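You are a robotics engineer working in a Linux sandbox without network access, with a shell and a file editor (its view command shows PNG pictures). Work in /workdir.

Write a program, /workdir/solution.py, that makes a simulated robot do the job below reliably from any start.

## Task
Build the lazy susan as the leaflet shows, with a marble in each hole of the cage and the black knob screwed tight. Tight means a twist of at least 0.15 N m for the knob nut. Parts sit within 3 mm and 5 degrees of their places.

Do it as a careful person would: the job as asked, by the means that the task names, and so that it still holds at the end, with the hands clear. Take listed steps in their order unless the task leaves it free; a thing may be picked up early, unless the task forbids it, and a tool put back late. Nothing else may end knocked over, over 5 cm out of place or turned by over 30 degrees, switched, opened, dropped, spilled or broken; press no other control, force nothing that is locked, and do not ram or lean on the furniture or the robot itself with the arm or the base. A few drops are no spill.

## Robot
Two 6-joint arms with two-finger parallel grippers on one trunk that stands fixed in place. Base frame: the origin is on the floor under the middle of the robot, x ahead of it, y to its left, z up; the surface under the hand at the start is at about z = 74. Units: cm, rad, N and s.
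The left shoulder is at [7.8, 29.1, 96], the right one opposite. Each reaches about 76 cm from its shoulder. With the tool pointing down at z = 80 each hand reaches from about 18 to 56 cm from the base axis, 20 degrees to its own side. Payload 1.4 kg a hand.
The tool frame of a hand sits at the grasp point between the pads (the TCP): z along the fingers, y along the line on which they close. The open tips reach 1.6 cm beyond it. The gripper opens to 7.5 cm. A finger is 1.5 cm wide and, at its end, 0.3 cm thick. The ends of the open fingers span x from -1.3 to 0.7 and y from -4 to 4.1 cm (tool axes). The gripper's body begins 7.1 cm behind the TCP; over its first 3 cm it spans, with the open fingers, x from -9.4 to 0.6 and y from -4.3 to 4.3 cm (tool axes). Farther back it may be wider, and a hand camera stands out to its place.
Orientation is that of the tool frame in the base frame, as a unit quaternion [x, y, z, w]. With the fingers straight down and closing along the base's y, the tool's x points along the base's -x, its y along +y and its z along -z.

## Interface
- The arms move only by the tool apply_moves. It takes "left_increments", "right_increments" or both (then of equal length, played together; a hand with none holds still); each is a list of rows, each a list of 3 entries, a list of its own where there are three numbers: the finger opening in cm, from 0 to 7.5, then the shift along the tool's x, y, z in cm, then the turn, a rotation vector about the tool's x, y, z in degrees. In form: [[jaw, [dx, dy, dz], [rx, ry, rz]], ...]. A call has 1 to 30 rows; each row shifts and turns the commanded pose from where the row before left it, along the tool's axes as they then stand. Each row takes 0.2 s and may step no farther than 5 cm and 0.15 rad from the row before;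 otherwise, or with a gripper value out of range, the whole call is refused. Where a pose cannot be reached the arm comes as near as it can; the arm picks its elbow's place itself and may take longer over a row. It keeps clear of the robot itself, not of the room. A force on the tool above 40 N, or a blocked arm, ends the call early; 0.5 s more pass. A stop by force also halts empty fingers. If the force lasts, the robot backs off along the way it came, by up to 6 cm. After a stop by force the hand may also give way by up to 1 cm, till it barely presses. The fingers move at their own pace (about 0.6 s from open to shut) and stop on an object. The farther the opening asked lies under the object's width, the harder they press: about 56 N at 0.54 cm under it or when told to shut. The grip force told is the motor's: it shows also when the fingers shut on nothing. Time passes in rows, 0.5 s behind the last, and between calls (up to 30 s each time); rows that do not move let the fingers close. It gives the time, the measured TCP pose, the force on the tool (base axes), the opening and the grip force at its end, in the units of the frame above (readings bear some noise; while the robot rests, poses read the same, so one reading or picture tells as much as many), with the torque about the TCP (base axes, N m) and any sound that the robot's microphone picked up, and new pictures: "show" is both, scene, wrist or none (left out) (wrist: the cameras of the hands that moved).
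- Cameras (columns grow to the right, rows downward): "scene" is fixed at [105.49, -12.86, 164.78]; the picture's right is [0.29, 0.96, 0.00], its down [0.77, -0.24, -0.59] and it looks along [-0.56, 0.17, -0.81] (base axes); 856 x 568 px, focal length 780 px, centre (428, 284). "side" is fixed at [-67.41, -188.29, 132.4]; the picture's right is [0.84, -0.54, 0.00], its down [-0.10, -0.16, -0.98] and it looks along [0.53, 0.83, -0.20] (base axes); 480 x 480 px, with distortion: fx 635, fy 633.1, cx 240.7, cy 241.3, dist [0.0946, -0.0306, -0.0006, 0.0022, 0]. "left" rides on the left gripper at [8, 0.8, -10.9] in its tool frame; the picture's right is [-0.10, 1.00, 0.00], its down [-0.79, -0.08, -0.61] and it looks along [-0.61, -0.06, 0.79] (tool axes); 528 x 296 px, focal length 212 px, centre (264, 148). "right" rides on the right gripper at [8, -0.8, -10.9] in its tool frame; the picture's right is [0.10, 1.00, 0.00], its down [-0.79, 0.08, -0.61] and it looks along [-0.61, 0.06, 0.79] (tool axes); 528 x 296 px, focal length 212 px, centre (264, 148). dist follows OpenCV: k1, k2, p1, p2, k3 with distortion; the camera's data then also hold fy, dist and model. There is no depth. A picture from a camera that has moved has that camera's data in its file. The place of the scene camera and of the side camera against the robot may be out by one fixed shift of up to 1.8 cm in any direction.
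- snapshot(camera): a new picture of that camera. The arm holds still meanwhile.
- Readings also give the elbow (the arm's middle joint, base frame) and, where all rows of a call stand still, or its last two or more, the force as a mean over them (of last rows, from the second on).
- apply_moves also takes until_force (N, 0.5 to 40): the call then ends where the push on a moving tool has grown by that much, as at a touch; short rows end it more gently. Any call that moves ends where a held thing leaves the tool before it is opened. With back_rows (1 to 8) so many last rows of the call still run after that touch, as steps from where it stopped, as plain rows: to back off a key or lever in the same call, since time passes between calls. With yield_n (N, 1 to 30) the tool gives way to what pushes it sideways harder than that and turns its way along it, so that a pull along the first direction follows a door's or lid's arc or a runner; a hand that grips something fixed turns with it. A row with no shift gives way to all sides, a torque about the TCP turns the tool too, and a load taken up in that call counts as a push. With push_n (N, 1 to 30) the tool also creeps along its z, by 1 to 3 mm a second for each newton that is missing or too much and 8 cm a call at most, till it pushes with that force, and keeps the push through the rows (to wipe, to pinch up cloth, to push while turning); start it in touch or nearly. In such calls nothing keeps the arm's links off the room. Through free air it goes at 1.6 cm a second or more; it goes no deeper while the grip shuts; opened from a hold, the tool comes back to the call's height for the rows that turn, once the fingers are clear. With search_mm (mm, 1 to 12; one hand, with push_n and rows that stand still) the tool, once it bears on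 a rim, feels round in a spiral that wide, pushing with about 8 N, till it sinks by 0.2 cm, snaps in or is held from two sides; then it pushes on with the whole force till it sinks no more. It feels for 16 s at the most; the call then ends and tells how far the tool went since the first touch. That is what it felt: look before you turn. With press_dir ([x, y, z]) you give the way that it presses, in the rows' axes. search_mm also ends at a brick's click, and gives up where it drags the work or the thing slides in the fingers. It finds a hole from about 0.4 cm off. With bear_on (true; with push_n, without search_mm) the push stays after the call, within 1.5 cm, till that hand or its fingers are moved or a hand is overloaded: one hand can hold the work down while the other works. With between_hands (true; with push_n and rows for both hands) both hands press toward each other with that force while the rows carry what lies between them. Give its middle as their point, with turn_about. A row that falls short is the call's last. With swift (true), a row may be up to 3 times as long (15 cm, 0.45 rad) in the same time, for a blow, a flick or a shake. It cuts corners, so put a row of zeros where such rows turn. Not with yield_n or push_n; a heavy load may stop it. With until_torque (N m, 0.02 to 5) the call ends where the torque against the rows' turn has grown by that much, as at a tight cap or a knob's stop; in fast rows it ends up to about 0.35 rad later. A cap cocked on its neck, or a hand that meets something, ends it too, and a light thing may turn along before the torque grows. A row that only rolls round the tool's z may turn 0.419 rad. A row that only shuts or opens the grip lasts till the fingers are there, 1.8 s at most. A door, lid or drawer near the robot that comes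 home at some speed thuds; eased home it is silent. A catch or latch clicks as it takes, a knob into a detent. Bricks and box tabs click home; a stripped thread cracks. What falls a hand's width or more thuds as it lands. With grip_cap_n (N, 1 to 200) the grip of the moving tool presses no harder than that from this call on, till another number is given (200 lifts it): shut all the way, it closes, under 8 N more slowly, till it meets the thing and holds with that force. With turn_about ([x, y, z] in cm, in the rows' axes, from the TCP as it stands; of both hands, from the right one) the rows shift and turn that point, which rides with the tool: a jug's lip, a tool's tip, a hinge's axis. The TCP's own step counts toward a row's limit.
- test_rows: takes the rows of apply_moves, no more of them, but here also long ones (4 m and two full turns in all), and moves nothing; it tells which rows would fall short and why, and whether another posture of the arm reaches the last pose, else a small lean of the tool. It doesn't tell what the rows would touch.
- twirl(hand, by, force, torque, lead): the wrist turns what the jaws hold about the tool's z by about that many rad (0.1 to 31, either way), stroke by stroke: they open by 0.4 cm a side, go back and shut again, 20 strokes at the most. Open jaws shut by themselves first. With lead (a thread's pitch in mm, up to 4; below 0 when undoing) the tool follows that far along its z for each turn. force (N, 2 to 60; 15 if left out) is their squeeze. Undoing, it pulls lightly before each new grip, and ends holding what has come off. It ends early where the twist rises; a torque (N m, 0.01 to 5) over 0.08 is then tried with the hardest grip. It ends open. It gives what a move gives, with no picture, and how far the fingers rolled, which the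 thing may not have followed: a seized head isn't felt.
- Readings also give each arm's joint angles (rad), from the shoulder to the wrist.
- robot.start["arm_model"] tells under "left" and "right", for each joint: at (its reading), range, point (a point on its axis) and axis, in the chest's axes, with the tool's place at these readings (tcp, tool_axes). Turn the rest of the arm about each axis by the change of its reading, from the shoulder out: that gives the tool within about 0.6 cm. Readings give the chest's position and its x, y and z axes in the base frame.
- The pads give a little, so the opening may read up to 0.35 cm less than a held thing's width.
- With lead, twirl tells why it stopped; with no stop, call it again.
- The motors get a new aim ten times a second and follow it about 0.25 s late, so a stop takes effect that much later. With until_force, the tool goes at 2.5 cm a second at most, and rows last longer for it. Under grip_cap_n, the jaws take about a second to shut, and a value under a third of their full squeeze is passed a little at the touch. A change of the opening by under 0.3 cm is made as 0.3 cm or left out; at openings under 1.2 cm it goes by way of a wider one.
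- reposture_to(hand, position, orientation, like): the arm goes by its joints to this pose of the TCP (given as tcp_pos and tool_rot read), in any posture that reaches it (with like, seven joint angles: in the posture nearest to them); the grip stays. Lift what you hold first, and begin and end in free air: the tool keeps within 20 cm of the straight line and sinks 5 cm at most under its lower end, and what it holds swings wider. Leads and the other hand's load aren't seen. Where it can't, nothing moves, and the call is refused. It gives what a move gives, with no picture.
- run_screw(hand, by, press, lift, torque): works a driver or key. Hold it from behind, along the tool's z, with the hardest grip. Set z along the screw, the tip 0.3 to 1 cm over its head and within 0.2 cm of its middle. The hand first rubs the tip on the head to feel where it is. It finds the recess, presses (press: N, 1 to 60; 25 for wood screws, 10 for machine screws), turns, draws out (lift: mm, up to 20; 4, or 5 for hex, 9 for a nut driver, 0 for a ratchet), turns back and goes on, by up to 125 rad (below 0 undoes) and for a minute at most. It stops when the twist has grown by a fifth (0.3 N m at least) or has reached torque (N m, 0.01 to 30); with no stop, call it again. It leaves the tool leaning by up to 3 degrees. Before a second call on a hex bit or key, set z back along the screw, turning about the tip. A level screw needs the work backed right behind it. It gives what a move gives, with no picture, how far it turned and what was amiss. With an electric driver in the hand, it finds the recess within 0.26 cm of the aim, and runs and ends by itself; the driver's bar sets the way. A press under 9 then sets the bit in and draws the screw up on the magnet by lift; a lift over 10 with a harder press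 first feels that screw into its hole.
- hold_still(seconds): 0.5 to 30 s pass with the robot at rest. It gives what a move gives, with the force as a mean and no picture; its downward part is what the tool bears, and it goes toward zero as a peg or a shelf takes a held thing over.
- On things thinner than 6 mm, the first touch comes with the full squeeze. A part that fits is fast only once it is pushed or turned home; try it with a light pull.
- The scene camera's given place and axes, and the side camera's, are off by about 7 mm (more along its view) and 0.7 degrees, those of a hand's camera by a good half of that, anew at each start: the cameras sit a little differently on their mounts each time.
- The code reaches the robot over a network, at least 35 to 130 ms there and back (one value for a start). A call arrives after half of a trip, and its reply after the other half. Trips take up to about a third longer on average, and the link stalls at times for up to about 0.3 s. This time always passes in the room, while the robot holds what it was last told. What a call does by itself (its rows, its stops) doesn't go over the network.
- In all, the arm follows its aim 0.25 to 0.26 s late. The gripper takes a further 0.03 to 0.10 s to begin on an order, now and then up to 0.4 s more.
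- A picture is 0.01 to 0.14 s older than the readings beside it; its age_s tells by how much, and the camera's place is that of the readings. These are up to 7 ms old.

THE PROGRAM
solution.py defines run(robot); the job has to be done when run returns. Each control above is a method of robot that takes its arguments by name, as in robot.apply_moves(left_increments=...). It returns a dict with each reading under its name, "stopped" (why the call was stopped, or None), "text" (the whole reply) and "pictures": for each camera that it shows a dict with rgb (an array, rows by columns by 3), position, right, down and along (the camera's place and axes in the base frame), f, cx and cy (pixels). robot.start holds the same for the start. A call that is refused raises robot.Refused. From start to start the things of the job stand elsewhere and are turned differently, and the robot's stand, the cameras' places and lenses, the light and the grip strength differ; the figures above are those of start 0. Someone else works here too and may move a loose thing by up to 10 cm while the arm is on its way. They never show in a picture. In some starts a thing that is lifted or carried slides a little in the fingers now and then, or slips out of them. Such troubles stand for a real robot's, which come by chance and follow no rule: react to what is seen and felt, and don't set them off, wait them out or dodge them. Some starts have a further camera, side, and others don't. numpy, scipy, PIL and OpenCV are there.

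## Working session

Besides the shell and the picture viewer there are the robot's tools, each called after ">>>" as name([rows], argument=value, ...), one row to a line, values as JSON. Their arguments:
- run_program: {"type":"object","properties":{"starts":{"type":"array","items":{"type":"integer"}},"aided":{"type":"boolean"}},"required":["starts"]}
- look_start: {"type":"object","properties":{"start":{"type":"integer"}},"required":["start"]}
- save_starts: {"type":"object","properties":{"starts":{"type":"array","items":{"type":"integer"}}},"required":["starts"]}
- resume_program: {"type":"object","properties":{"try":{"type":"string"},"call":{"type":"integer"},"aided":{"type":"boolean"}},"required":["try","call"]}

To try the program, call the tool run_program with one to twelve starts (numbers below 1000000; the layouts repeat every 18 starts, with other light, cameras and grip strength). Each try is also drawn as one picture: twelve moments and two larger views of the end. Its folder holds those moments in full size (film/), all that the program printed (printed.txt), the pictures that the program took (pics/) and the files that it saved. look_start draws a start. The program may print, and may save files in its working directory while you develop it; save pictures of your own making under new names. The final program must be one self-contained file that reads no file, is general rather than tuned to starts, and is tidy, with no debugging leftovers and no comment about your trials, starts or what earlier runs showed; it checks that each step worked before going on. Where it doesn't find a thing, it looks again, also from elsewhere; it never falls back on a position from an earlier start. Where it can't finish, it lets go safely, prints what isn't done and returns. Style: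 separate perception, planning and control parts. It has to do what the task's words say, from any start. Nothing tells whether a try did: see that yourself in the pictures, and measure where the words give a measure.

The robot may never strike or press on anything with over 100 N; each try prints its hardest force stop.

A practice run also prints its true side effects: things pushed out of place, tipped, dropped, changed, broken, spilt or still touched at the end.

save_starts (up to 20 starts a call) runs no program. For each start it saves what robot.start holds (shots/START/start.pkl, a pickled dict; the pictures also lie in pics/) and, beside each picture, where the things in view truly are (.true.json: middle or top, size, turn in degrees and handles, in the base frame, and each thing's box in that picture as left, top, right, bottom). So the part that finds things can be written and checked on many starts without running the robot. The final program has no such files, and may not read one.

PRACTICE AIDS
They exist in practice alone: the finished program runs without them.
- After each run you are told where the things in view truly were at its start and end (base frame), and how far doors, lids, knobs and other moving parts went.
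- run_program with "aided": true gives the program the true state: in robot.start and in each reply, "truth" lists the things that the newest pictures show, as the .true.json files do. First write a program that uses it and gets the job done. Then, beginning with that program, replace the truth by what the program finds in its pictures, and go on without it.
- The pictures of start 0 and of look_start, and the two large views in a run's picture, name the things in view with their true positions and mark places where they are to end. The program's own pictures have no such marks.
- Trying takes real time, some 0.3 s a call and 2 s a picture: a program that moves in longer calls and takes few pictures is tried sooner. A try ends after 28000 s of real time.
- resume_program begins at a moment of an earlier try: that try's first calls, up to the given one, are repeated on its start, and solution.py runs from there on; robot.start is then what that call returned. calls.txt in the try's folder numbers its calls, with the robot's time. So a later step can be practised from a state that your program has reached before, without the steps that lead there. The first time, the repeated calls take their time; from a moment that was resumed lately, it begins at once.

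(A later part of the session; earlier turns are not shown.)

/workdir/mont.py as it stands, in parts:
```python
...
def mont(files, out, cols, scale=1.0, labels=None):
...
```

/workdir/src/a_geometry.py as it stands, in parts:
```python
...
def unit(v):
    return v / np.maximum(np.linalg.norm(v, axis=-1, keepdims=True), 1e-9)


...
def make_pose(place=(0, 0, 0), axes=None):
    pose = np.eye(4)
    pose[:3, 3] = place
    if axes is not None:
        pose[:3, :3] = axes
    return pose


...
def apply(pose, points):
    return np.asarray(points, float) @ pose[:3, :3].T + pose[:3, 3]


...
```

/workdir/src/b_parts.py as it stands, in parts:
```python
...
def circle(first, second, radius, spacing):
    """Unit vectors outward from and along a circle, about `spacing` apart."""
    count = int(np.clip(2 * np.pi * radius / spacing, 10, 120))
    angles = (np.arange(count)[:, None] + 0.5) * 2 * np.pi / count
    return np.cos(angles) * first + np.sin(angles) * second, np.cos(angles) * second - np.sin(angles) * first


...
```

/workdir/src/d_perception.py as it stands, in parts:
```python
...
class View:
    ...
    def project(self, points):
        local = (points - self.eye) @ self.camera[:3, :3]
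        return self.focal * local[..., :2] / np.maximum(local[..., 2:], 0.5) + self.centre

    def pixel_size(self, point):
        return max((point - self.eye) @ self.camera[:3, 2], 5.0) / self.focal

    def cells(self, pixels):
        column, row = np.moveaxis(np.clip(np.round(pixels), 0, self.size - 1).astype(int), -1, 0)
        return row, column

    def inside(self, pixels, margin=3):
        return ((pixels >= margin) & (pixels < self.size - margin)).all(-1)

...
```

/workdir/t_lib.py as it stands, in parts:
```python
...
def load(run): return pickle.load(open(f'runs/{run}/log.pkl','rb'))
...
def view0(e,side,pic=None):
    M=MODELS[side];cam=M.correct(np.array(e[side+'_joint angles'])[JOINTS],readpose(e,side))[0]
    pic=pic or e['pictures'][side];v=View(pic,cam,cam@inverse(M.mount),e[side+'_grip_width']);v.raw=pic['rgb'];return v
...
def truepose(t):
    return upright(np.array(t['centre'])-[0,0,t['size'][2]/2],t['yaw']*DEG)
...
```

```bash
cd /workdir && cat t_lib.py t1.py mont.py pv.py show.sh; cat x2.py; cat e9.py
```

```text
import pickle,glob,time
exec(''.join(open(f).read() for f in ['src/a_geometry.py','src/b_parts.py','src/c_arm.py','src/d_perception.py']))
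exec(open('cal0_data.py').read())
from mont import mont
np.set_printoptions(precision=2,suppress=True,linewidth=200)
def load(run): return pickle.load(open(f'runs/{run}/log.pkl','rb'))
S0=pickle.load(open('shots/0/start.pkl','rb'))
MODELS={}
for side in CAL0:
    M=MODELS[side]=ArmModel(S0,side);M.errors=np.array(CAL0[side][0]);M.mount=np.array(CAL0[side][1])
def readpose(e,side): return make_pose(e[side+'_tcp_pos'],Rotation.from_quat(e[side+'_tool_rot']).as_matrix())
def view0(e,side,pic=None):
    M=MODELS[side];cam=M.correct(np.array(e[side+'_joint angles'])[JOINTS],readpose(e,side))[0]
    pic=pic or e['pictures'][side];v=View(pic,cam,cam@inverse(M.mount),e[side+'_grip_width']);v.raw=pic['rgb'];return v
NAMES={'turntable base':BASE,'bush':BUSH,'marble cage':CAGE,'marble':MARBLE,'turntable top':TOP,'thick washer':WASHER,'knob nut':KNOB}
def truepose(t):
    return upright(np.array(t['centre'])-[0,0,t['size'][2]/2],t['yaw']*DEG)
def draw(v,shape,pose,zoom=None,half=None,blockers=(),w=400):
    o,px,n=v.edges(shape,pose,blockers=blockers)
    c=v.project(apply(pose,[0,0,shape.height/2]));half=half or max(22,1.25*max(shape.radius,shape.height/2)/v.pixel_size(pose[:3,3]));half=min(half,230);z=w/2/half
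    A=np.array([[z,0,w/2-z*c[0]],[0,z,w*.4-z*c[1]]])
    im=cv2.warpAffine(v.raw[:,:,::-1],A,(w,int(w*.8)),flags=cv2.INTER_CUBIC)
    cov=cv2.warpAffine(v.cover,A,(w,int(w*.8)),flags=cv2.INTER_NEAREST);im[cv2.Canny(cov*100,10,20)>0]=(255,120,0)
    if len(px):
        off,con=v.find_edges(px,n,o.tones,1.5)
        for p,f,k in zip(px,off,con): cv2.circle(im,tuple(np.int32(np.round(A@np.r_[p,1]))),1,(0,255,0) if abs(f)<.8 and k>.05 else (0,0,255),-1)
    return im
from t_lib import *
ims=[];lab=[]
for run,items in (('009_start0',[('hover bush','bush'),('hover bush','turntable base'),('near marble cage','marble cage'),('hover2','marble cage'),('pre marble cage','bush')]),('006_start0',[('at','bush')]),('010_start0',[('pre marble','marble'),('cage done','marble cage')]),
   ('011_start0',[('near turntable top','turntable top'),('hover2','turntable top'),('off turntable top','turntable top'),('near thick washer','thick washer'),('hover thick washer','thick washer'),('near knob nut','knob nut'),('hover knob nut','knob nut'),('pre knob nut','knob nut')])):
    L=load(run)
    for tag,name in items:
        e=[e for e in L if e['tag']==tag][0];v=view0(e,e['side']);ts=[t for t in e['truth'] if t['name']==name]
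        if not ts: continue
        t=min(ts,key=lambda t:apart(t['centre'],v.tool[:3,3]));P=truepose(t);t0=time.time()
        f=locate(v,NAMES[name],P,spread(.4,.3,1.5*DEG,2*DEG))
        print(tag,name,round(f.support,2),f.count,difference(f.pose,P)[:3],difference(f.pose,P)[3:]/DEG,np.sqrt(np.diag(f.covariance))[:3],round(time.time()-t0,2))
        ims.append(draw(v,NAMES[name],f.pose));lab.append(tag)
mont(ims,'v/a.png',4,1,lab)
import cv2, numpy as np, sys
def mont(files, out, cols, scale=1.0, labels=None):
    ims=[]
    for i,f in enumerate(files):
        im=cv2.imread(f) if isinstance(f,str) else f.copy()
        if scale!=1: im=cv2.resize(im,None,fx=scale,fy=scale,interpolation=cv2.INTER_AREA if scale<1 else cv2.INTER_CUBIC)
        cv2.putText(im,labels[i] if labels else str(i),(5,18),0,0.55,(0,255,255),2)
        ims.append(im)
    h=max(i.shape[0] for i in ims); w=max(i.shape[1] for i in ims)
    rows=(len(ims)+cols-1)//cols
    M=np.zeros((rows*h,cols*w,3),np.uint8)
    for k,im in enumerate(ims):
        M[(k//cols)*h:(k//cols)*h+im.shape[0],(k%cols)*w:(k%cols)*w+im.shape[1]]=im
    cv2.imwrite(out,M)
if __name__=='__main__':
    mont(sys.argv[4:],sys.argv[1],int(sys.argv[2]),float(sys.argv[3]),[f.split('/')[-1] for f in sys.argv[4:]])
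import sys,pickle,cv2
from mont import mont
# pv.py run out cols scale tagfilter...
L=pickle.load(open(f'runs/{sys.argv[1]}/log.pkl','rb'));ims=[];lab=[]
for i,e in enumerate(L):
    for cam,p in (e.get('pictures') or {}).items():
        if cam in('left','right') and any((f.startswith('#') and int(f[1:])==i) or f in e['tag'] for f in sys.argv[5:]): ims.append(p['rgb'][:,:,::-1].copy());lab.append(f"{i} {e['tag']} {cam}")
print(lab);mont(ims,sys.argv[2],int(sys.argv[3]),float(sys.argv[4]),lab)
#!/bin/bash
grep -v '^ s' $(ls -d /workdir/runs/* | tail -1)/say.txt | grep -v '^ t ' | sed 's/ql \[[^]]*\]//' | cut -c1-${1:-260}
import pickle
np.set_printoptions(precision=2,suppress=True,linewidth=200)
LOG=[]
def save(): pickle.dump(LOG,open('log.pkl','wb'))
def say(*a):
    with open('say.txt','a') as f: print(*a,file=f)
class H:
    def __init__(s,robot,side,start=None):
        s.r=robot;s.side=side;s.last=robot.start;s.M=ArmModel(dict(robot.start,arm_model=ARM),side)
        s.M.errors=np.array(CAL0[side][0]);s.M.mount=np.array(CAL0[side][1]);s.jaw=min(7.5,robot.start[side+'_grip_width']);s.aim=s.read()
    def read(s): return make_pose(s.last[s.side+'_tcp_pos'],Rotation.from_quat(s.last[s.side+'_tool_rot']).as_matrix())
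    def q(s): return np.array(s.last[s.side+'_joint angles'])[JOINTS]
    def true(s): return s.M.true_tool(s.q(),s.read())
    def send(s,aims,jaw=None,step=3,still=0,tag='',turn=.14,**kw):
        s.jaw=s.jaw if jaw is None else jaw;rows=[]
        for a in aims:
            d=difference(a,s.aim);n=int(max(1,np.ceil(np.linalg.norm(d[:3])/step),np.ceil(np.linalg.norm(d[3:])/turn)));d/=n
            for i in range(n):
                R=s.aim[:3,:3];rows.append([s.jaw,(R.T@d[:3]).tolist(),np.degrees(R.T@d[3:]).tolist()]);s.aim=moved(s.aim,d[:3],d[3:])
        rows+=[[s.jaw,[0,0,0],[0,0,0]]]*still
        s.last=s.r.apply_moves(**{s.side+'_increments':rows},**kw);s.note(tag);return s.last
    def note(s,tag):
        L=s.last;d=difference(s.read(),s.aim);qa=s.M.solve(s.aim,s.q());qm=s.M.solve(s.read(),s.q())
        say(tag,'t',L['time_s'],'p',s.true()[:3,3],'lag',d[:3],'ql',None if qa is None or qm is None else np.degrees(qm-qa),'F',L[s.side+'_ft_force'],'w',L[s.side+'_grip_width'],L['stopped'] or '')
        LOG.append(dict(L,tag=tag,side=s.side,aim=s.aim.copy()))
    def by(s,shift,turn=(0,0,0),**kw): return s.send([moved(s.aim,np.array(shift,float),turn)],**kw)
    def go(s,pose,**kw):
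        tool,q=s.M.as_read(pose);d=difference(tool,s.read());return s.by(d[:3],d[3:],**kw)
    def settle(s,pose,n=4,tol=.1,**kw):
        for i in range(n):
            d=difference(pose,s.true())
            if np.linalg.norm(d[:3])<tol and np.linalg.norm(d[3:])<.7*DEG: break
            s.by(d[:3],d[3:],**dict(dict(still=1,tag=' settle'),**kw))
    def see(s,name,cam='scene'):
        t=s.r.snapshot(camera=cam);LOG.append(dict(t,tag='snap',side=s.side));x=[x for x in t['truth'] if x['name']==name]
        return x[0] if x else None
def T(p,yaw,tilt): return make_pose(p,tool_axes(yaw*DEG,tilt*DEG))
def brief(x): return x and (x['name'],x['centre'],x['tilt'],x['yaw'])
def G(p,yaw,tilt,z=1.0,x=-.05):
    t=T(p,yaw,tilt);return make_pose(apply(t,[-x,0,-z]),t[:3,:3])
def extra(rep): return [l for l in rep['text'].split('\n') if not l.startswith(('left_','right_','chest','time','right j','left j'))]
def things(h,name,cam):
    t=h.r.snapshot(camera=cam);LOG.append(dict(t,tag='snap',side=h.side));return [x for x in t['truth'] if x['name']==name]
def look(h,eye,at):
    d=unit(np.array(at,float)-eye);yaw=heading(d);tilt=np.arccos(-d[2])-37.6*DEG
    R=tool_axes(yaw,tilt);h.go(make_pose(np.array(eye,float)-R@h.M.mount[:3,3],R),still=1,show='wrist',tag='look')
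def pick(h,p,yaw,tilt,jaw,name,z=1.0,lift=4):
    g=G(p,yaw,tilt,z);h.go(moved(g,np.array([0,0,7.])),jaw=jaw,still=1,show='wrist',tag='pre '+name);h.go(raised(g,2),still=1);h.settle(raised(g,2),n=2,tol=.2);h.by([0,0,0],show='wrist',tag='near '+name)
    h.go(raised(g,.3),step=.6,still=1);h.settle(g,n=3,tol=.12,tag=' s');h.by([0,0,0],jaw=0,still=3,tag='shut '+name,show='wrist');say(brief(h.see(name,h.side)))
    h.by([0,0,lift],step=1,still=1,show='wrist',tag='lifted '+name);say(brief(h.see(name,h.side)))
def over(h,name,zc,yaw,tilt,off=(0,0),other=None):
    for k in range(2):
        b=h.see(name,h.side);base=h.see('turntable base');t=h.true()
        P=np.r_[np.array(base['centre'][:2])+off,zc+(2 if k==0 else 0)]
        Rn=tool_axes(yaw*DEG,tilt*DEG);goal=make_pose(P+Rn@t[:3,:3].T@(t[:3,3]-b['centre']),Rn)
        if k==0: h.by([0,0,goal[2,3]+1-t[2,3]]);h.go(goal,step=2,still=1)
        h.settle(goal,n=5,tol=.06,tag=' s');h.by([0,0,0],show='wrist',tag='hover '+name);say(brief(h.see(name,h.side)),brief(base))
        if other: h.see(name,other.side)
def search(h,name,n=8,mm=6):
    h.by([0,0,0],still=1,tag='search '+name,push_n=n,search_mm=mm,press_dir=(h.true()[:3,:3].T@[0,0,-1]).tolist(),show='wrist');say(extra(h.last))
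    h.aim=h.read();say(brief(h.see(name,h.side)),brief(h.see('turntable base')))
def release(h,jaw,name,up=9):
    h.by([0,0,0],jaw=jaw,still=3,tag='open');h.by([0,0,up],step=1.5,still=1,show='wrist',tag='off '+name);say(brief(h.see(name,h.side)))
def lower(h,name,depth,step=.5,watch=True):
    t0=h.true();z=0
    for k in range(int(depth/step)+4):
        d=difference(t0,h.true());left=depth-d[2]
        if left<.05: break
        h.by(np.r_[d[:2]*.7,-min(step,left+.1)],d[3:]*.5,still=1,step=.3,tag='lower')
        if watch: say('      ',brief(h.see(name,h.side)),np.degrees(difference(h.true(),t0)[3:]))
        if h.read()[2,3]-h.aim[2,3]>.9: break
def run(robot):
    try:
        R=H(robot,'right');R.jaw=0;L=H(robot,'left')
        L.go(T([25,35,98],0,0))
        lower(R,'knob nut',.75,.25,watch=False)
        C=np.array([35.1,-2.5,86.4]);yaw=40.
        def path(y0,y1,dz=0,**kw):
            n=int(np.ceil(abs(y1-y0)/kw.pop('deg',8)));q=R.q();d0=None;aims=[];read=R.read()
            for f in np.arange(1,n+1)/n:
                tool,q=R.M.as_read(T(C+[0,0,dz*f],y0+(y1-y0)*f,0),q);d=difference(tool,read);aims.append(moved(R.aim,d[:3],d[3:]))
            C[2]+=dz;R.send(aims,turn=.15,**kw)
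        path(40,-32,dz=-.05,still=1,tag='first')
        for k in range(26):
            R.by([0,0,0],jaw=6.5,tag='open')
            b=R.see('knob nut','right');C[:2]=b['centre'][:2];C[2]=b['centre'][2]+1.2;say('  free',brief(b),[brief(x) for x in LOG[-1]['truth'] if x['name']=='turntable base'])
            path(-32,96,tag='back');path(96,86,tag='pre',still=1);path(86,76,tag='pre',still=1);R.by([0,0,0],jaw=0,still=1,tag='shut',grip_cap_n=25)
            tq=[]
            for y in (76,40,4):
                path(y,y-36,dz=-.012,still=2,tag='turn');tq.append(R.last['right_torque'][2]);say('    Tq',R.last['right_torque'],(R.true()[:3,3]-C))
                if -tq[-1]<-.3: break
            if abs(tq[-1])>.3: break
        R.by([0,0,0],still=3,tag='rest');say(R.last['right_torque'],brief(R.see('knob nut','right')),brief(R.see('turntable base')))
        R.by([0,0,0],jaw=6);R.by([0,0,6],step=1,jaw=6,show='both')
    finally: save()
```

View /workdir/v/a.png

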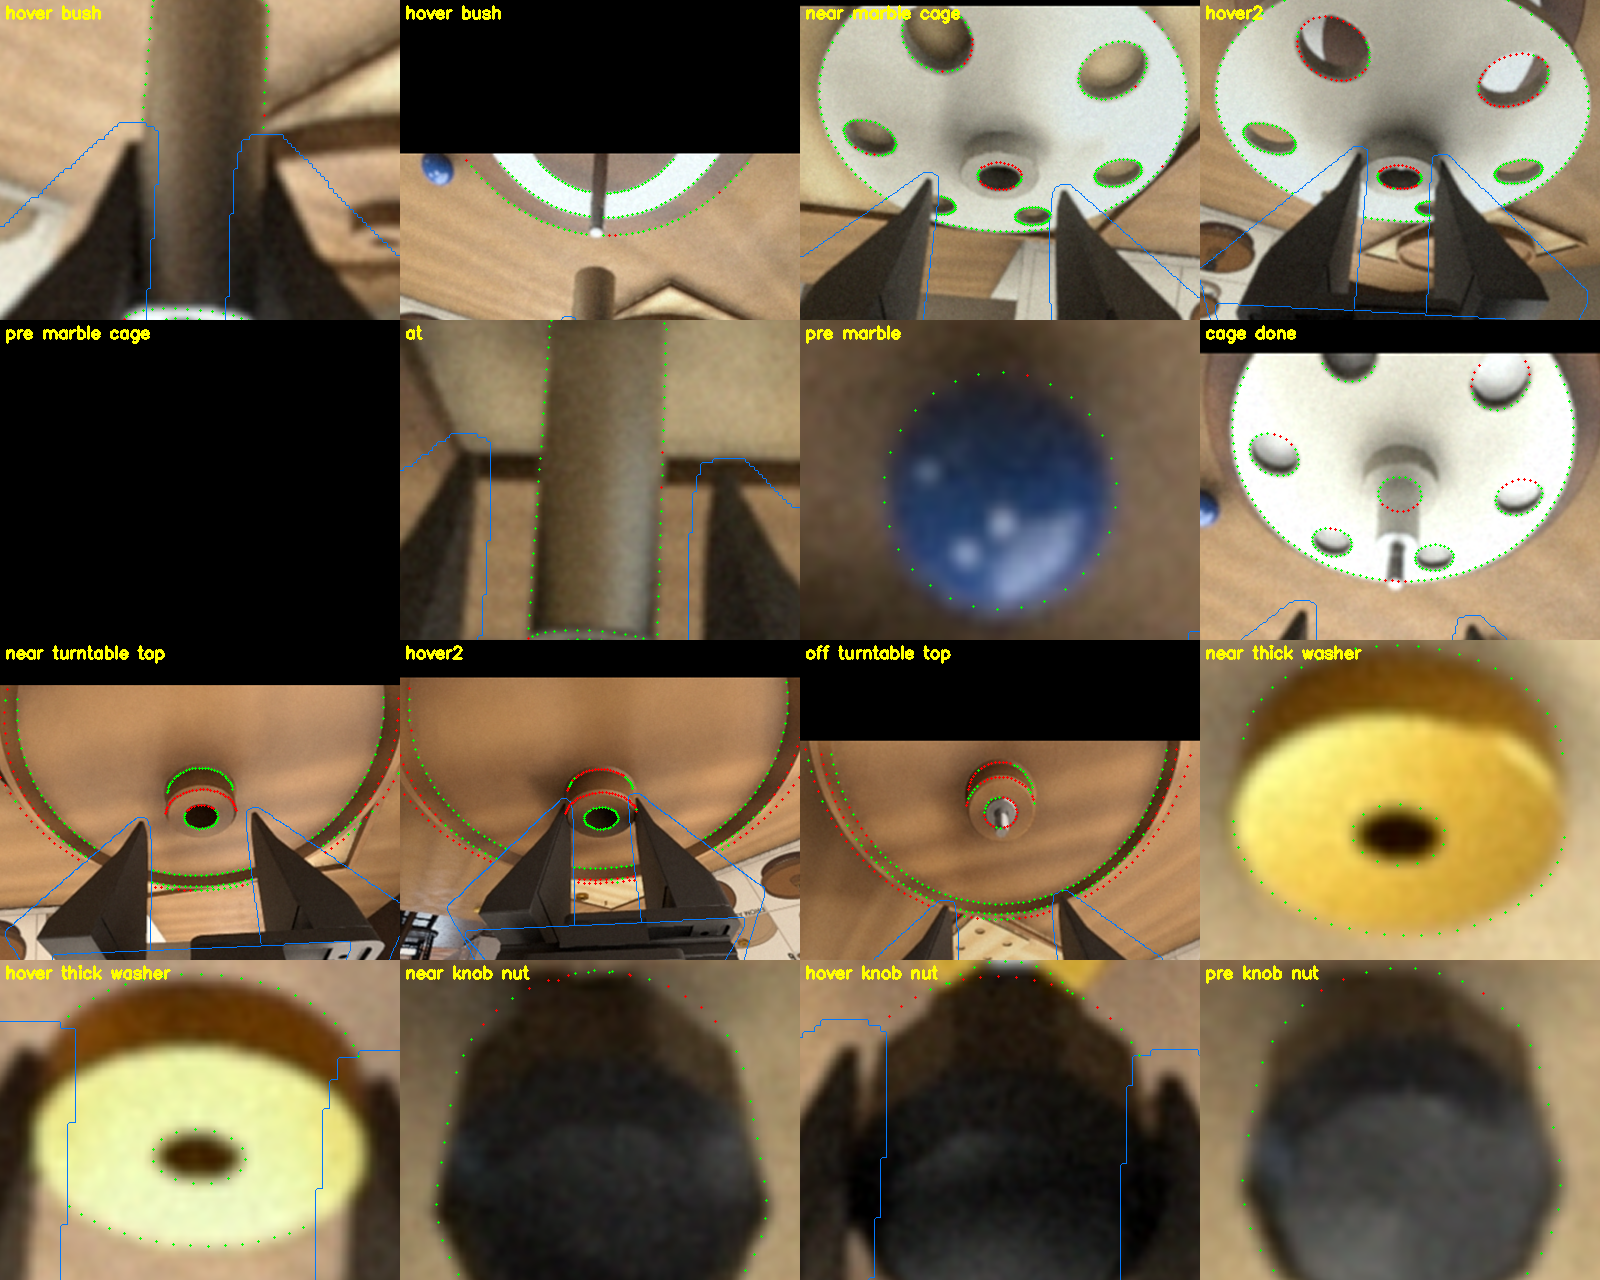

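View /workdir/start0/pics/000_scene.png

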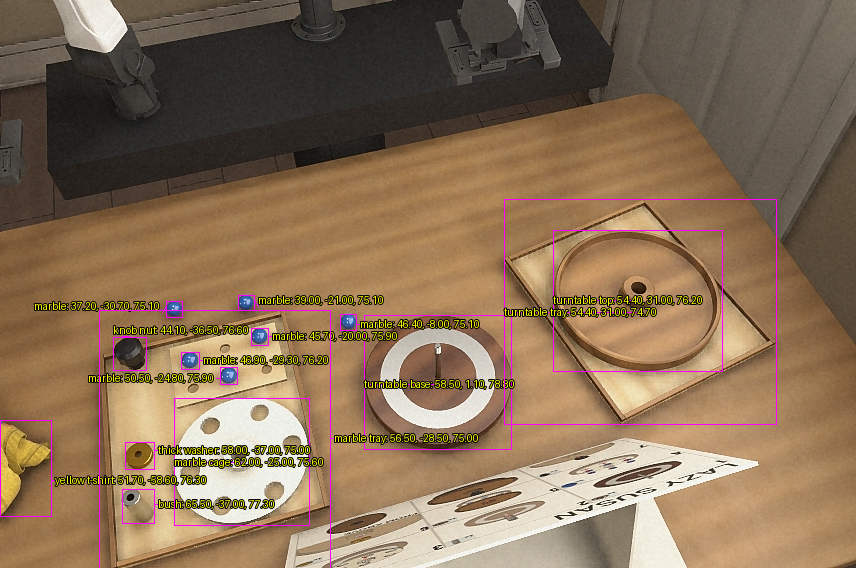

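```bash
cd /workdir; cat cal0_data.py | cut -c1-600; ls shots/0/pics; cat shots/0/pics/000_scene.true.json | head -c 1500
```

```text
CAL0={'left': ([-0.00678, 0.03954, -0.00638, 0.07793, 0.0198, -0.0548, -0.00019, -0.00216, 0.00348, -0.00595, -0.03705, -0.00604, -0.01635, -0.00504, 0.00434, 0.00039, 1.24596, -0.65619, 0.06753, -0.00738, -0.01427, 0.00108], [[-0.09548, -0.78706, -0.60944, 7.69575], [0.99543, -0.07375, -0.0607, 0.65566], [0.00282, -0.61245, 0.79051, -10.81548], [0.0, 0.0, 0.0, 1.0]]), 'right': ([0.00672, 0.01268, 0.0008, -0.02366, 0.02983, 0.01259, 1e-05, 0.00293, 0.00267, 0.02488, -0.09166, -0.04502, -0.0729, -0.00598, 0.00093, 0.00172, -0.18206, 0.18157, 0.05619, -0.00098, -0.02147, 0.00107], [[0.09476, -0.
ARM={"left": {"at": [0.48293, 0.18186, 0.0, 1.4844, 1.468, 1.56277, 0.47298], "range": [[-2.58309, 3.01942], [-1.53589, 2.05949], [0.0, 0.0], [0.03491, 3.05433], [-1.53589, 1.53589], [0.03491, 3.10669], [-2.05949, 2.05949]], "point": [[6.0, 30.0, -4.09], [7.77, 29.07, 0.0], [7.77, 29.07, 0.0], [12.0, 26.85, 25.96], [34.1, 15.26, 29.6], [37.65, 13.4, 22.23], [34.16, 15.2, 18.67]], "axis": [[0.0, 0.0, -1.0], [0.4644, 0.8856, 0.0], [0.0, 0.0, 0.0], [0.4644, 0.8856, 0.0], [0.4644, 0.8856, 0.0], [0.8856, -0.4644, 0.0073], [-0.0027, 0.0105, 0.9999]], "slides": [False, False, False, False, False, Fal
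000_left.json
000_left.png
000_left.true.json
000_right.json
000_right.png
000_right.true.json
000_scene.json
000_scene.png
000_scene.true.json
000_side.json
000_side.png
000_side.true.json
{"time_s": 0.0, "things": [{"name": "turntable base", "centre": [58.5, 1.1, 78.8], "size": [19.0, 19.0, 9.6], "yaw": 116.0, "tilt": 0, "foot_top_z": [74.0, 83.6], "box": [364, 315, 511, 449]}, {"name": "bush", "centre": [65.5, -37.0, 77.3], "size": [2.0, 2.0, 5.5], "yaw": -90.0, "tilt": 0, "foot_top_z": [74.6, 80.1], "box": [122, 489, 154, 523]}, {"name": "marble cage", "centre": [62.0, -25.0, 75.6], "size": [16.2, 16.2, 2.0], "yaw": -90.0, "tilt": 0, "foot_top_z": [74.6, 76.6], "box": [174, 398, 309, 525]}, {"name": "marble", "centre": [39.0, -21.0, 75.1], "size": [2.2, 2.2, 2.2], "yaw": -37.0, "tilt": 0, "foot_top_z": [74.0, 76.2], "box": [238, 295, 254, 310]}, {"name": "marble", "centre": [50.5, -24.8, 75.9], "size": [2.2, 2.2, 2.2], "yaw": 180.0, "tilt": 0, "foot_top_z": [74.8, 77.0], "box": [220, 367, 237, 384]}, {"name": "marble", "centre": [46.9, -29.3, 76.2], "size": [2.2, 2.2, 2.2], "yaw": 177.0, "tilt": 1, "foot_top_z": [75.1, 77.3], "box": [181, 352, 199, 369]}, {"name": "marble", "centre": [46.4, -8.0, 75.1], "size": [2.2, 2.2, 2.2], "yaw": -118.0, "tilt": 18, "foot_top_z": [73.6, 76.6], "box": [340, 314, 356, 330]}, {"name": "marble", "centre": [45.7, -20.0, 75.9], "size": [2.2, 2.2, 2.2], "yaw": 170.0, "tilt": 36, "foot_top_z": [74.2, 77.6], "box": [251, 328, 268, 345]}, {"name": "marble", "centre": [37.2, -30.7, 75.1], "size": [2.2, 2.2, 2.2], "yaw": 83.0, "tilt": 0, "foot_top_z": [74.0, 76.2], "box": [166, 301, 182, 317]}, {"name": "turntable top", "centre": [
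```

```bash
cd /workdir && cat > t2.py <<'EOF'
from t_lib import *
ims=[];lab=[]
for run in ('003_start0','011_start0','016_start0'):
    L=load(run)
    for i,e in enumerate(L):
        for side,p in (e.get('pictures') or {}).items():
            if side not in('left','right') or 'truth' not in e: continue
            ts=[t for t in e['truth'] if t['name']=='knob nut']
            if not ts: continue
            cam=make_pose(p['position'],np.array([p['right'],p['down'],p['along']]).T)
            d=np.array(ts[0]['centre'])-cam[:3,3]
            if np.linalg.norm(d)<32: print(run,i,e['tag'],side,round(np.linalg.norm(d),1),round(np.degrees(np.arcsin(-unit(d)[2]))),ts[0]['centre'],ts[0].get('box'))
EOF
python t2.py | awk 'NR<40'
```

```text
003_start0 2 pic right 21.0 82 [44.1, -36.5, 76.6] None
003_start0 5 pic right 31.5 46 [44.1, -36.5, 76.6] None
003_start0 6 pic right 27.6 66 [44.1, -36.5, 76.6] None
003_start0 7 pic right 24.6 85 [44.1, -36.5, 76.6] None
003_start0 8 pic right 25.2 73 [44.1, -36.5, 76.6] None
003_start0 9 pic right 23.5 66 [44.1, -36.5, 76.6] None
003_start0 10 pic right 22.8 64 [44.1, -36.5, 76.6] None
003_start0 11 pic right 22.8 87 [44.1, -36.5, 76.6] None
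003_start0 12 pic right 26.9 46 [44.1, -36.5, 76.6] None
003_start0 13 pic right 24.7 50 [44.1, -36.5, 76.6] None
003_start0 14 pic right 31.9 41 [44.1, -36.5, 76.6] None
003_start0 15 pic right 29.7 36 [44.1, -36.5, 76.6] None
003_start0 16 pic right 23.0 77 [44.1, -36.5, 76.6] None
003_start0 18 pic right 17.2 65 [44.1, -36.5, 76.6] None
003_start0 19 pic right 28.1 43 [44.1, -36.5, 76.6] None
003_start0 20 pic right 27.2 53 [44.1, -36.5, 76.6] None
003_start0 21 pic right 22.1 55 [44.1, -36.5, 76.6] None
003_start0 22 pic right 20.0 57 [44.1, -36.5, 76.6] None
003_start0 23 pic right 29.4 43 [44.1, -36.5, 76.6] None
003_start0 25 pic right 21.8 61 [44.1, -36.5, 76.6] None
003_start0 26 pic right 20.7 56 [44.1, -36.5, 76.6] None
003_start0 28 pic right 24.9 44 [44.1, -36.5, 76.6] None
003_start0 30 pic right 21.8 55 [44.1, -36.5, 76.6] None
003_start0 33 pic right 31.5 40 [44.1, -36.5, 76.6] None
003_start0 34 pic right 29.1 38 [44.1, -36.5, 76.6] None
003_start0 35 pic right 23.1 50 [44.1, -36.5, 76.6] None
003_start0 37 pic right 26.8 42 [44.1, -36.5, 76.6] None
011_start0 58 pre thick washer right 14.6 82 [44.1, -36.5, 76.6] None
011_start0 62 near thick washer right 9.3 76 [44.1, -36.5, 76.6] None
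011_start0 65 shut thick washer right 7.7 72 [44.1, -36.5, 76.6] None
011_start0 66 snap right 7.7 72 [44.1, -36.5, 76.6] None
011_start0 67 lifted thick washer right 10.7 77 [44.1, -36.5, 76.6] None
011_start0 68 snap right 10.7 77 [44.1, -36.5, 76.6] None
011_start0 69 snap right 10.7 77 [44.1, -36.5, 76.6] None
011_start0 109 pre knob nut right 21.9 67 [44.1, -36.5, 76.6] None
011_start0 111 near knob nut right 16.7 61 [44.1, -36.5, 76.6] None
011_start0 116 shut knob nut right 14.8 57 [44.1, -36.5, 76.7] None
011_start0 117 snap right 14.8 57 [44.1, -36.5, 76.7] None
011_start0 118 lifted knob nut right 14.8 57 [44.1, -36.5, 80.4] None
```

```bash
cd /workdir && cat > t2.py <<'EOF'
from t_lib import *
ims=[];lab=[]
def crop(v,c,half,w=400,gain=1.0):
    z=w/2/half;A=np.array([[z,0,w/2-z*c[0]],[0,z,w/2-z*c[1]]])
    im=cv2.warpAffine(v.raw[:,:,::-1],A,(w,w),flags=cv2.INTER_CUBIC)
    return np.uint8(255*(im/255.)**gain),A
for run,idx in (('003_start0',[15,12,20,18]),('011_start0',[109,111,118,62])):
    L=load(run)
    for i in idx:
        e=L[i];v=view0(e,'right');t=[t for t in e['truth'] if t['name']=='knob nut'][0];P=truepose(t)
        im,A=crop(v,v.project(np.array(t['centre'])),3.2/v.pixel_size(P[:3,3]),gain=.55)
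        for z in (0,1,2,3,4.1):
            p=A@np.r_[v.project(apply(P,[0,0,z])),1];cv2.circle(im,tuple(np.int32(p)),2,(0,0,255),-1)
        ims.append(im[::-1,::-1].copy());lab.append(f'{run[:3]} {i}')
mont(ims,'v/a.png',4,1,lab)
EOF
python t2.py; ls runs/016_start0 runs/016_start0/film | head -40
```

```text
runs/016_start0:
calls.txt
film
film.png
log.pkl
pics
printed.txt
say.txt
solution.py

runs/016_start0/film:
00_412s.png
01_434s.png
02_485s.png
03_511s.png
04_541s.png
05_570s.png
06_635s.png
07_669s.png
08_706s.png
09_744s.png
10_753s.png
11_753s.png
```

View /workdir/v/a.png

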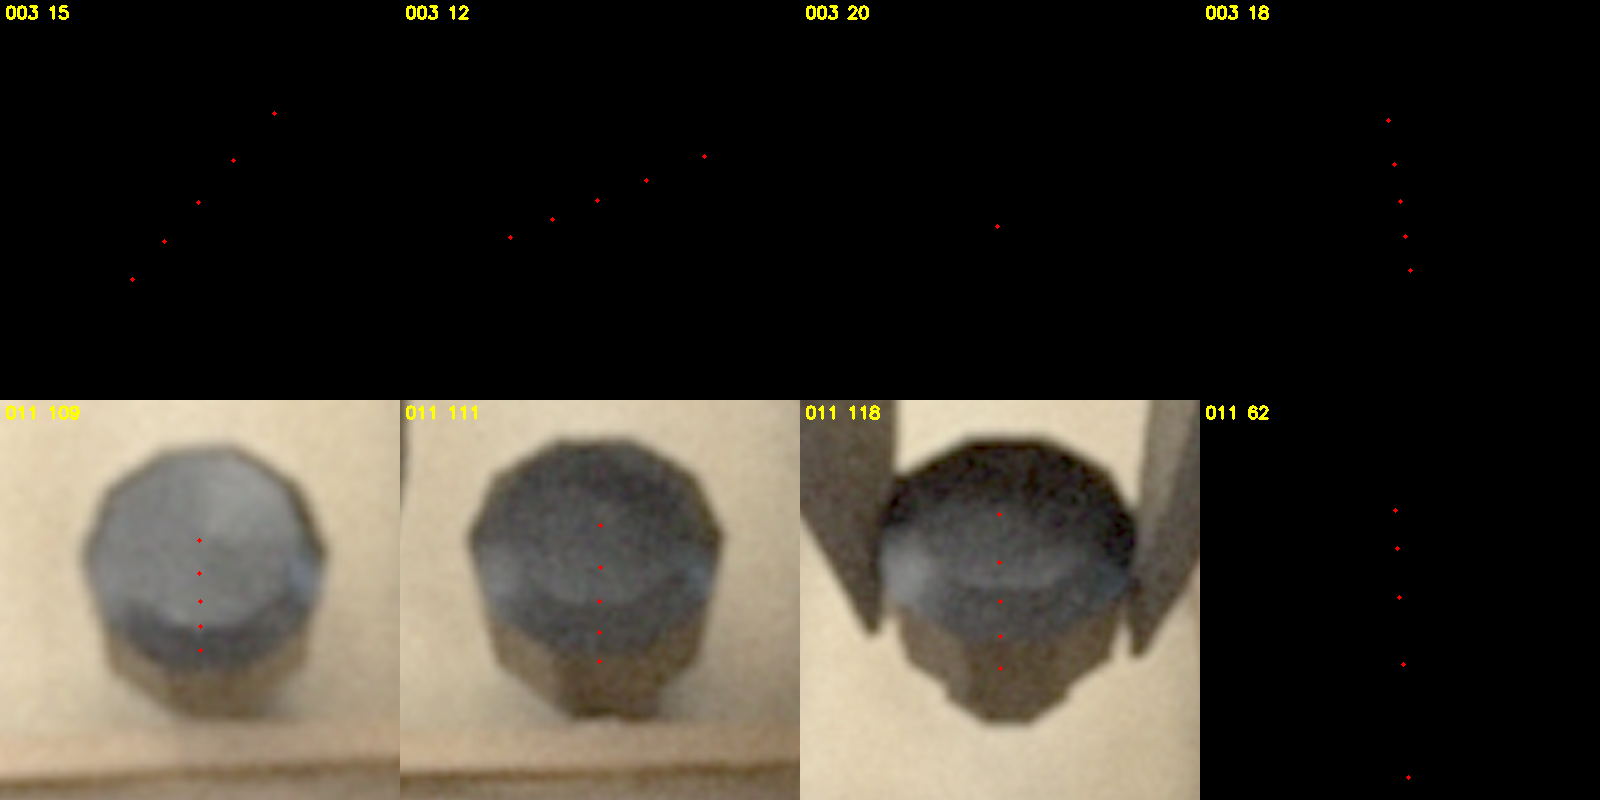

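```bash
cd /workdir && cat > t2.py <<'EOF'
from t_lib import *
import sys
ims=[];lab=[]
def crop(v,c,half,w=400,gain=1.0):
    z=w/2/half;A=np.array([[z,0,w/2-z*c[0]],[0,z,w/2-z*c[1]]])
    im=cv2.warpAffine(v.raw[:,:,::-1],A,(w,w),flags=cv2.INTER_CUBIC)
    return np.uint8(255*(im/255.)**gain),A
out=[]
for run in ('003_start0','009_start0','010_start0','011_start0','016_start0'):
    L=load(run);last={}
    for i,e in enumerate(L):
        if 'right_tcp_pos' in e: last=e
        for side,p in (e.get('pictures') or {}).items():
            if side not in('left','right') or 'truth' not in e or not last: continue
            for name in ('knob nut','turntable top'):
                ts=[t for t in e['truth'] if t['name']==name]
                if not ts: continue
                v=view0(last,side,p);c=np.array(ts[0]['centre']);px=v.project(c);d=c-v.eye
                if v.inside(px,20) and v.cover[v.cells(px)]==0 and np.linalg.norm(d)<36: out.append((name,round(np.degrees(np.arcsin(-unit(d)[2]))),run,i,side,round(np.linalg.norm(d),1)))
out.sort()
for n in ('knob nut','turntable top'): print([o[1:] for o in out if o[0]==n][:22],len([o for o in out if o[0]==n]))
EOF
python t2.py
```

```text
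[(17, '011_start0', 128, 'left', np.float64(32.1)), (21, '011_start0', 135, 'left', np.float64(32.8)), (34, '003_start0', 3, 'right', np.float64(35.5)), (35, '010_start0', 36, 'right', np.float64(23.4)), (45, '003_start0', 5, 'right', np.float64(31.8)), (46, '010_start0', 66, 'right', np.float64(14.1)), (49, '003_start0', 4, 'right', np.float64(33.1)), (56, '010_start0', 63, 'right', np.float64(17.5)), (57, '011_start0', 133, 'right', np.float64(15.0)), (57, '011_start0', 134, 'right', np.float64(15.0)), (57, '016_start0', 24, 'right', np.float64(14.9)), (57, '016_start0', 33, 'right', np.float64(14.8)), (57, '016_start0', 51, 'right', np.float64(14.9)), (57, '016_start0', 69, 'right', np.float64(14.9)), (57, '016_start0', 105, 'right', np.float64(14.9)), (57, '016_start0', 123, 'right', np.float64(15.0)), (57, '016_start0', 141, 'right', np.float64(14.8)), (57, '016_start0', 150, 'right', np.float64(14.9)), (57, '016_start0', 177, 'right', np.float64(14.8)), (58, '011_start0', 116, 'right', np.float64(15.2)), (58, '011_start0', 117, 'right', np.float64(15.2)), (58, '011_start0', 118, 'right', np.float64(15.2))] 42
[(19, '011_start0', 23, 'right', np.float64(32.6)), (23, '011_start0', 33, 'right', np.float64(32.9)), (25, '011_start0', 35, 'right', np.float64(33.4)), (30, '003_start0', 70, 'left', np.float64(33.0)), (30, '011_start0', 56, 'left', np.float64(35.4)), (30, '011_start0', 80, 'left', np.float64(35.4)), (30, '011_start0', 90, 'left', np.float64(35.4)), (30, '011_start0', 128, 'left', np.float64(35.4)), (30, '011_start0', 135, 'left', np.float64(35.4)), (31, '003_start0', 69, 'left', np.float64(33.8)), (33, '003_start0', 55, 'left', np.float64(34.4)), (39, '003_start0', 63, 'left', np.float64(31.4)), (40, '003_start0', 68, 'left', np.float64(31.9)), (43, '003_start0',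 74, 'left', np.float64(26.0)), (43, '011_start0', 8, 'left', np.float64(14.6)), (43, '011_start0', 9, 'left', np.float64(14.6)), (44, '011_start0', 104, 'right', np.float64(16.4)), (45, '011_start0', 10, 'left', np.float64(14.8)), (45, '011_start0', 11, 'left', np.float64(14.7)), (45, '011_start0', 12, 'left', np.float64(14.8)), (45, '011_start0', 21, 'left', np.float64(14.5)), (45, '011_start0', 22, 'left', np.float64(14.5))] 85
```

View /workdir/runs/016_start0/film.png

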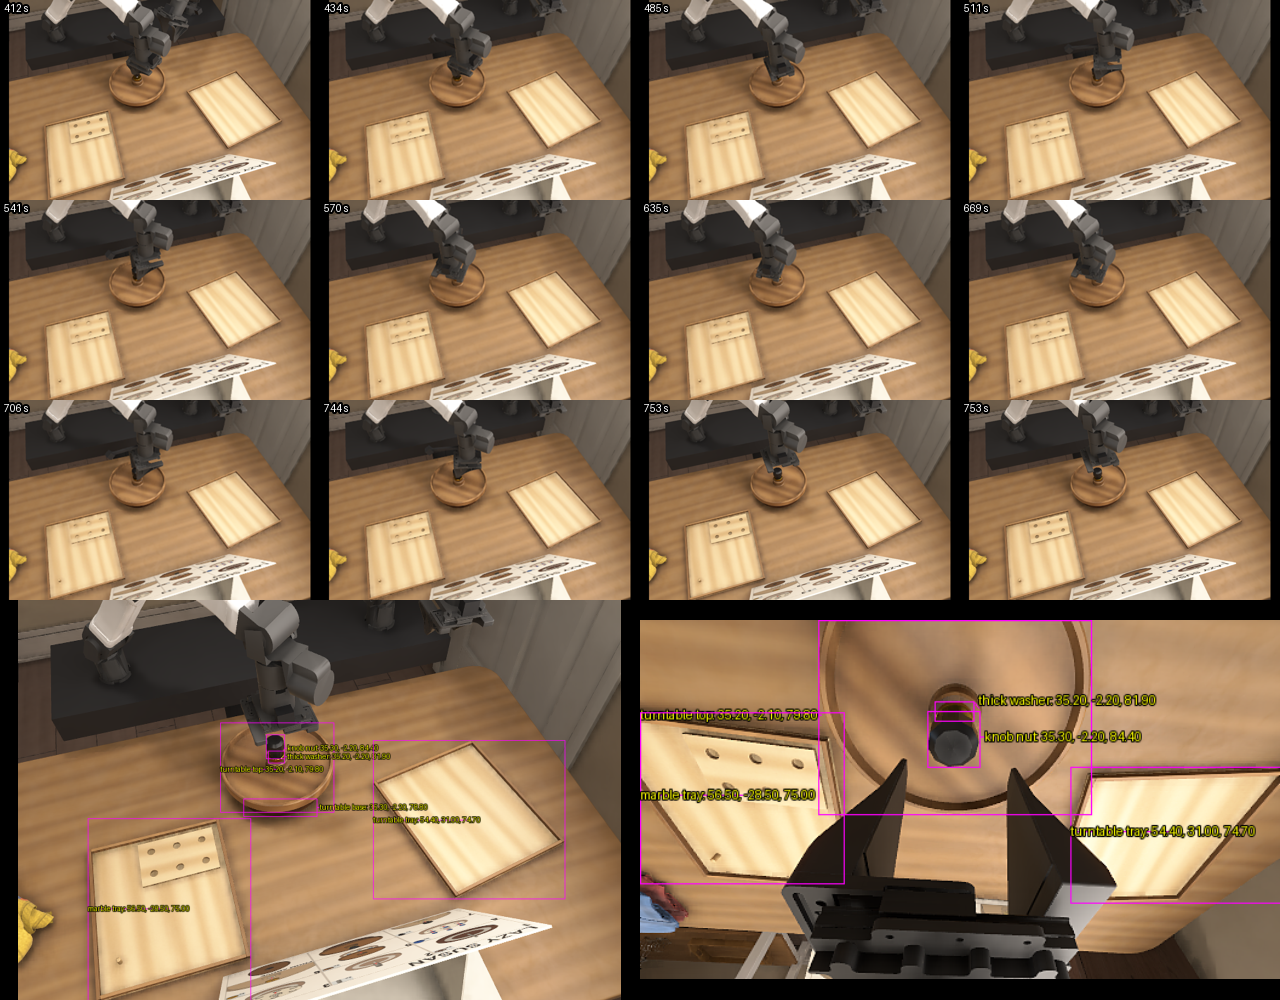

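```bash
cd /workdir && cat >> t_lib.py <<'EOF'
def crop(v,c,half,w=400,gain=1.0):
    z=w/2/half;A=np.array([[z,0,w/2-z*c[0]],[0,z,w/2-z*c[1]]])
    im=cv2.warpAffine(v.raw[:,:,::-1],A,(w,w),flags=cv2.INTER_CUBIC)
    return np.uint8(255*(im/255.)**gain),A
_L={}
def entry(run,i,side):
    if run not in _L: _L[run]=load(run)
    L=_L[run];e=L[i];last=[x for x in L[:i+1] if 'right_tcp_pos' in x][-1]
    return view0(last,side,e['pictures'][side]),e['truth']
EOF
cat > t2.py <<'EOF'
from t_lib import *
ims=[];lab=[]
for run,i,side,name,half in (('011_start0',135,'left','knob nut',4),('010_start0',36,'right','knob nut',3.5),('010_start0',66,'right','knob nut',3.5),('003_start0',5,'right','knob nut',3.5),
   ('011_start0',33,'right','turntable top',13),('011_start0',56,'left','turntable top',5),('011_start0',8,'left','turntable top',5),('011_start0',104,'right','turntable top',6)):
    v,T=entry(run,i,side);t=[t for t in T if t['name']==name][0];P=truepose(t)
    im,A=crop(v,v.project(np.array(t['centre'])),half/v.pixel_size(P[:3,3]),gain=.6)
    ims.append(im[::-1,::-1].copy());lab.append(f'{run[:3]} {i}')
mont(ims,'v/a.png',4,1,lab)
EOF
python t2.py
```

```text
(no output)
```

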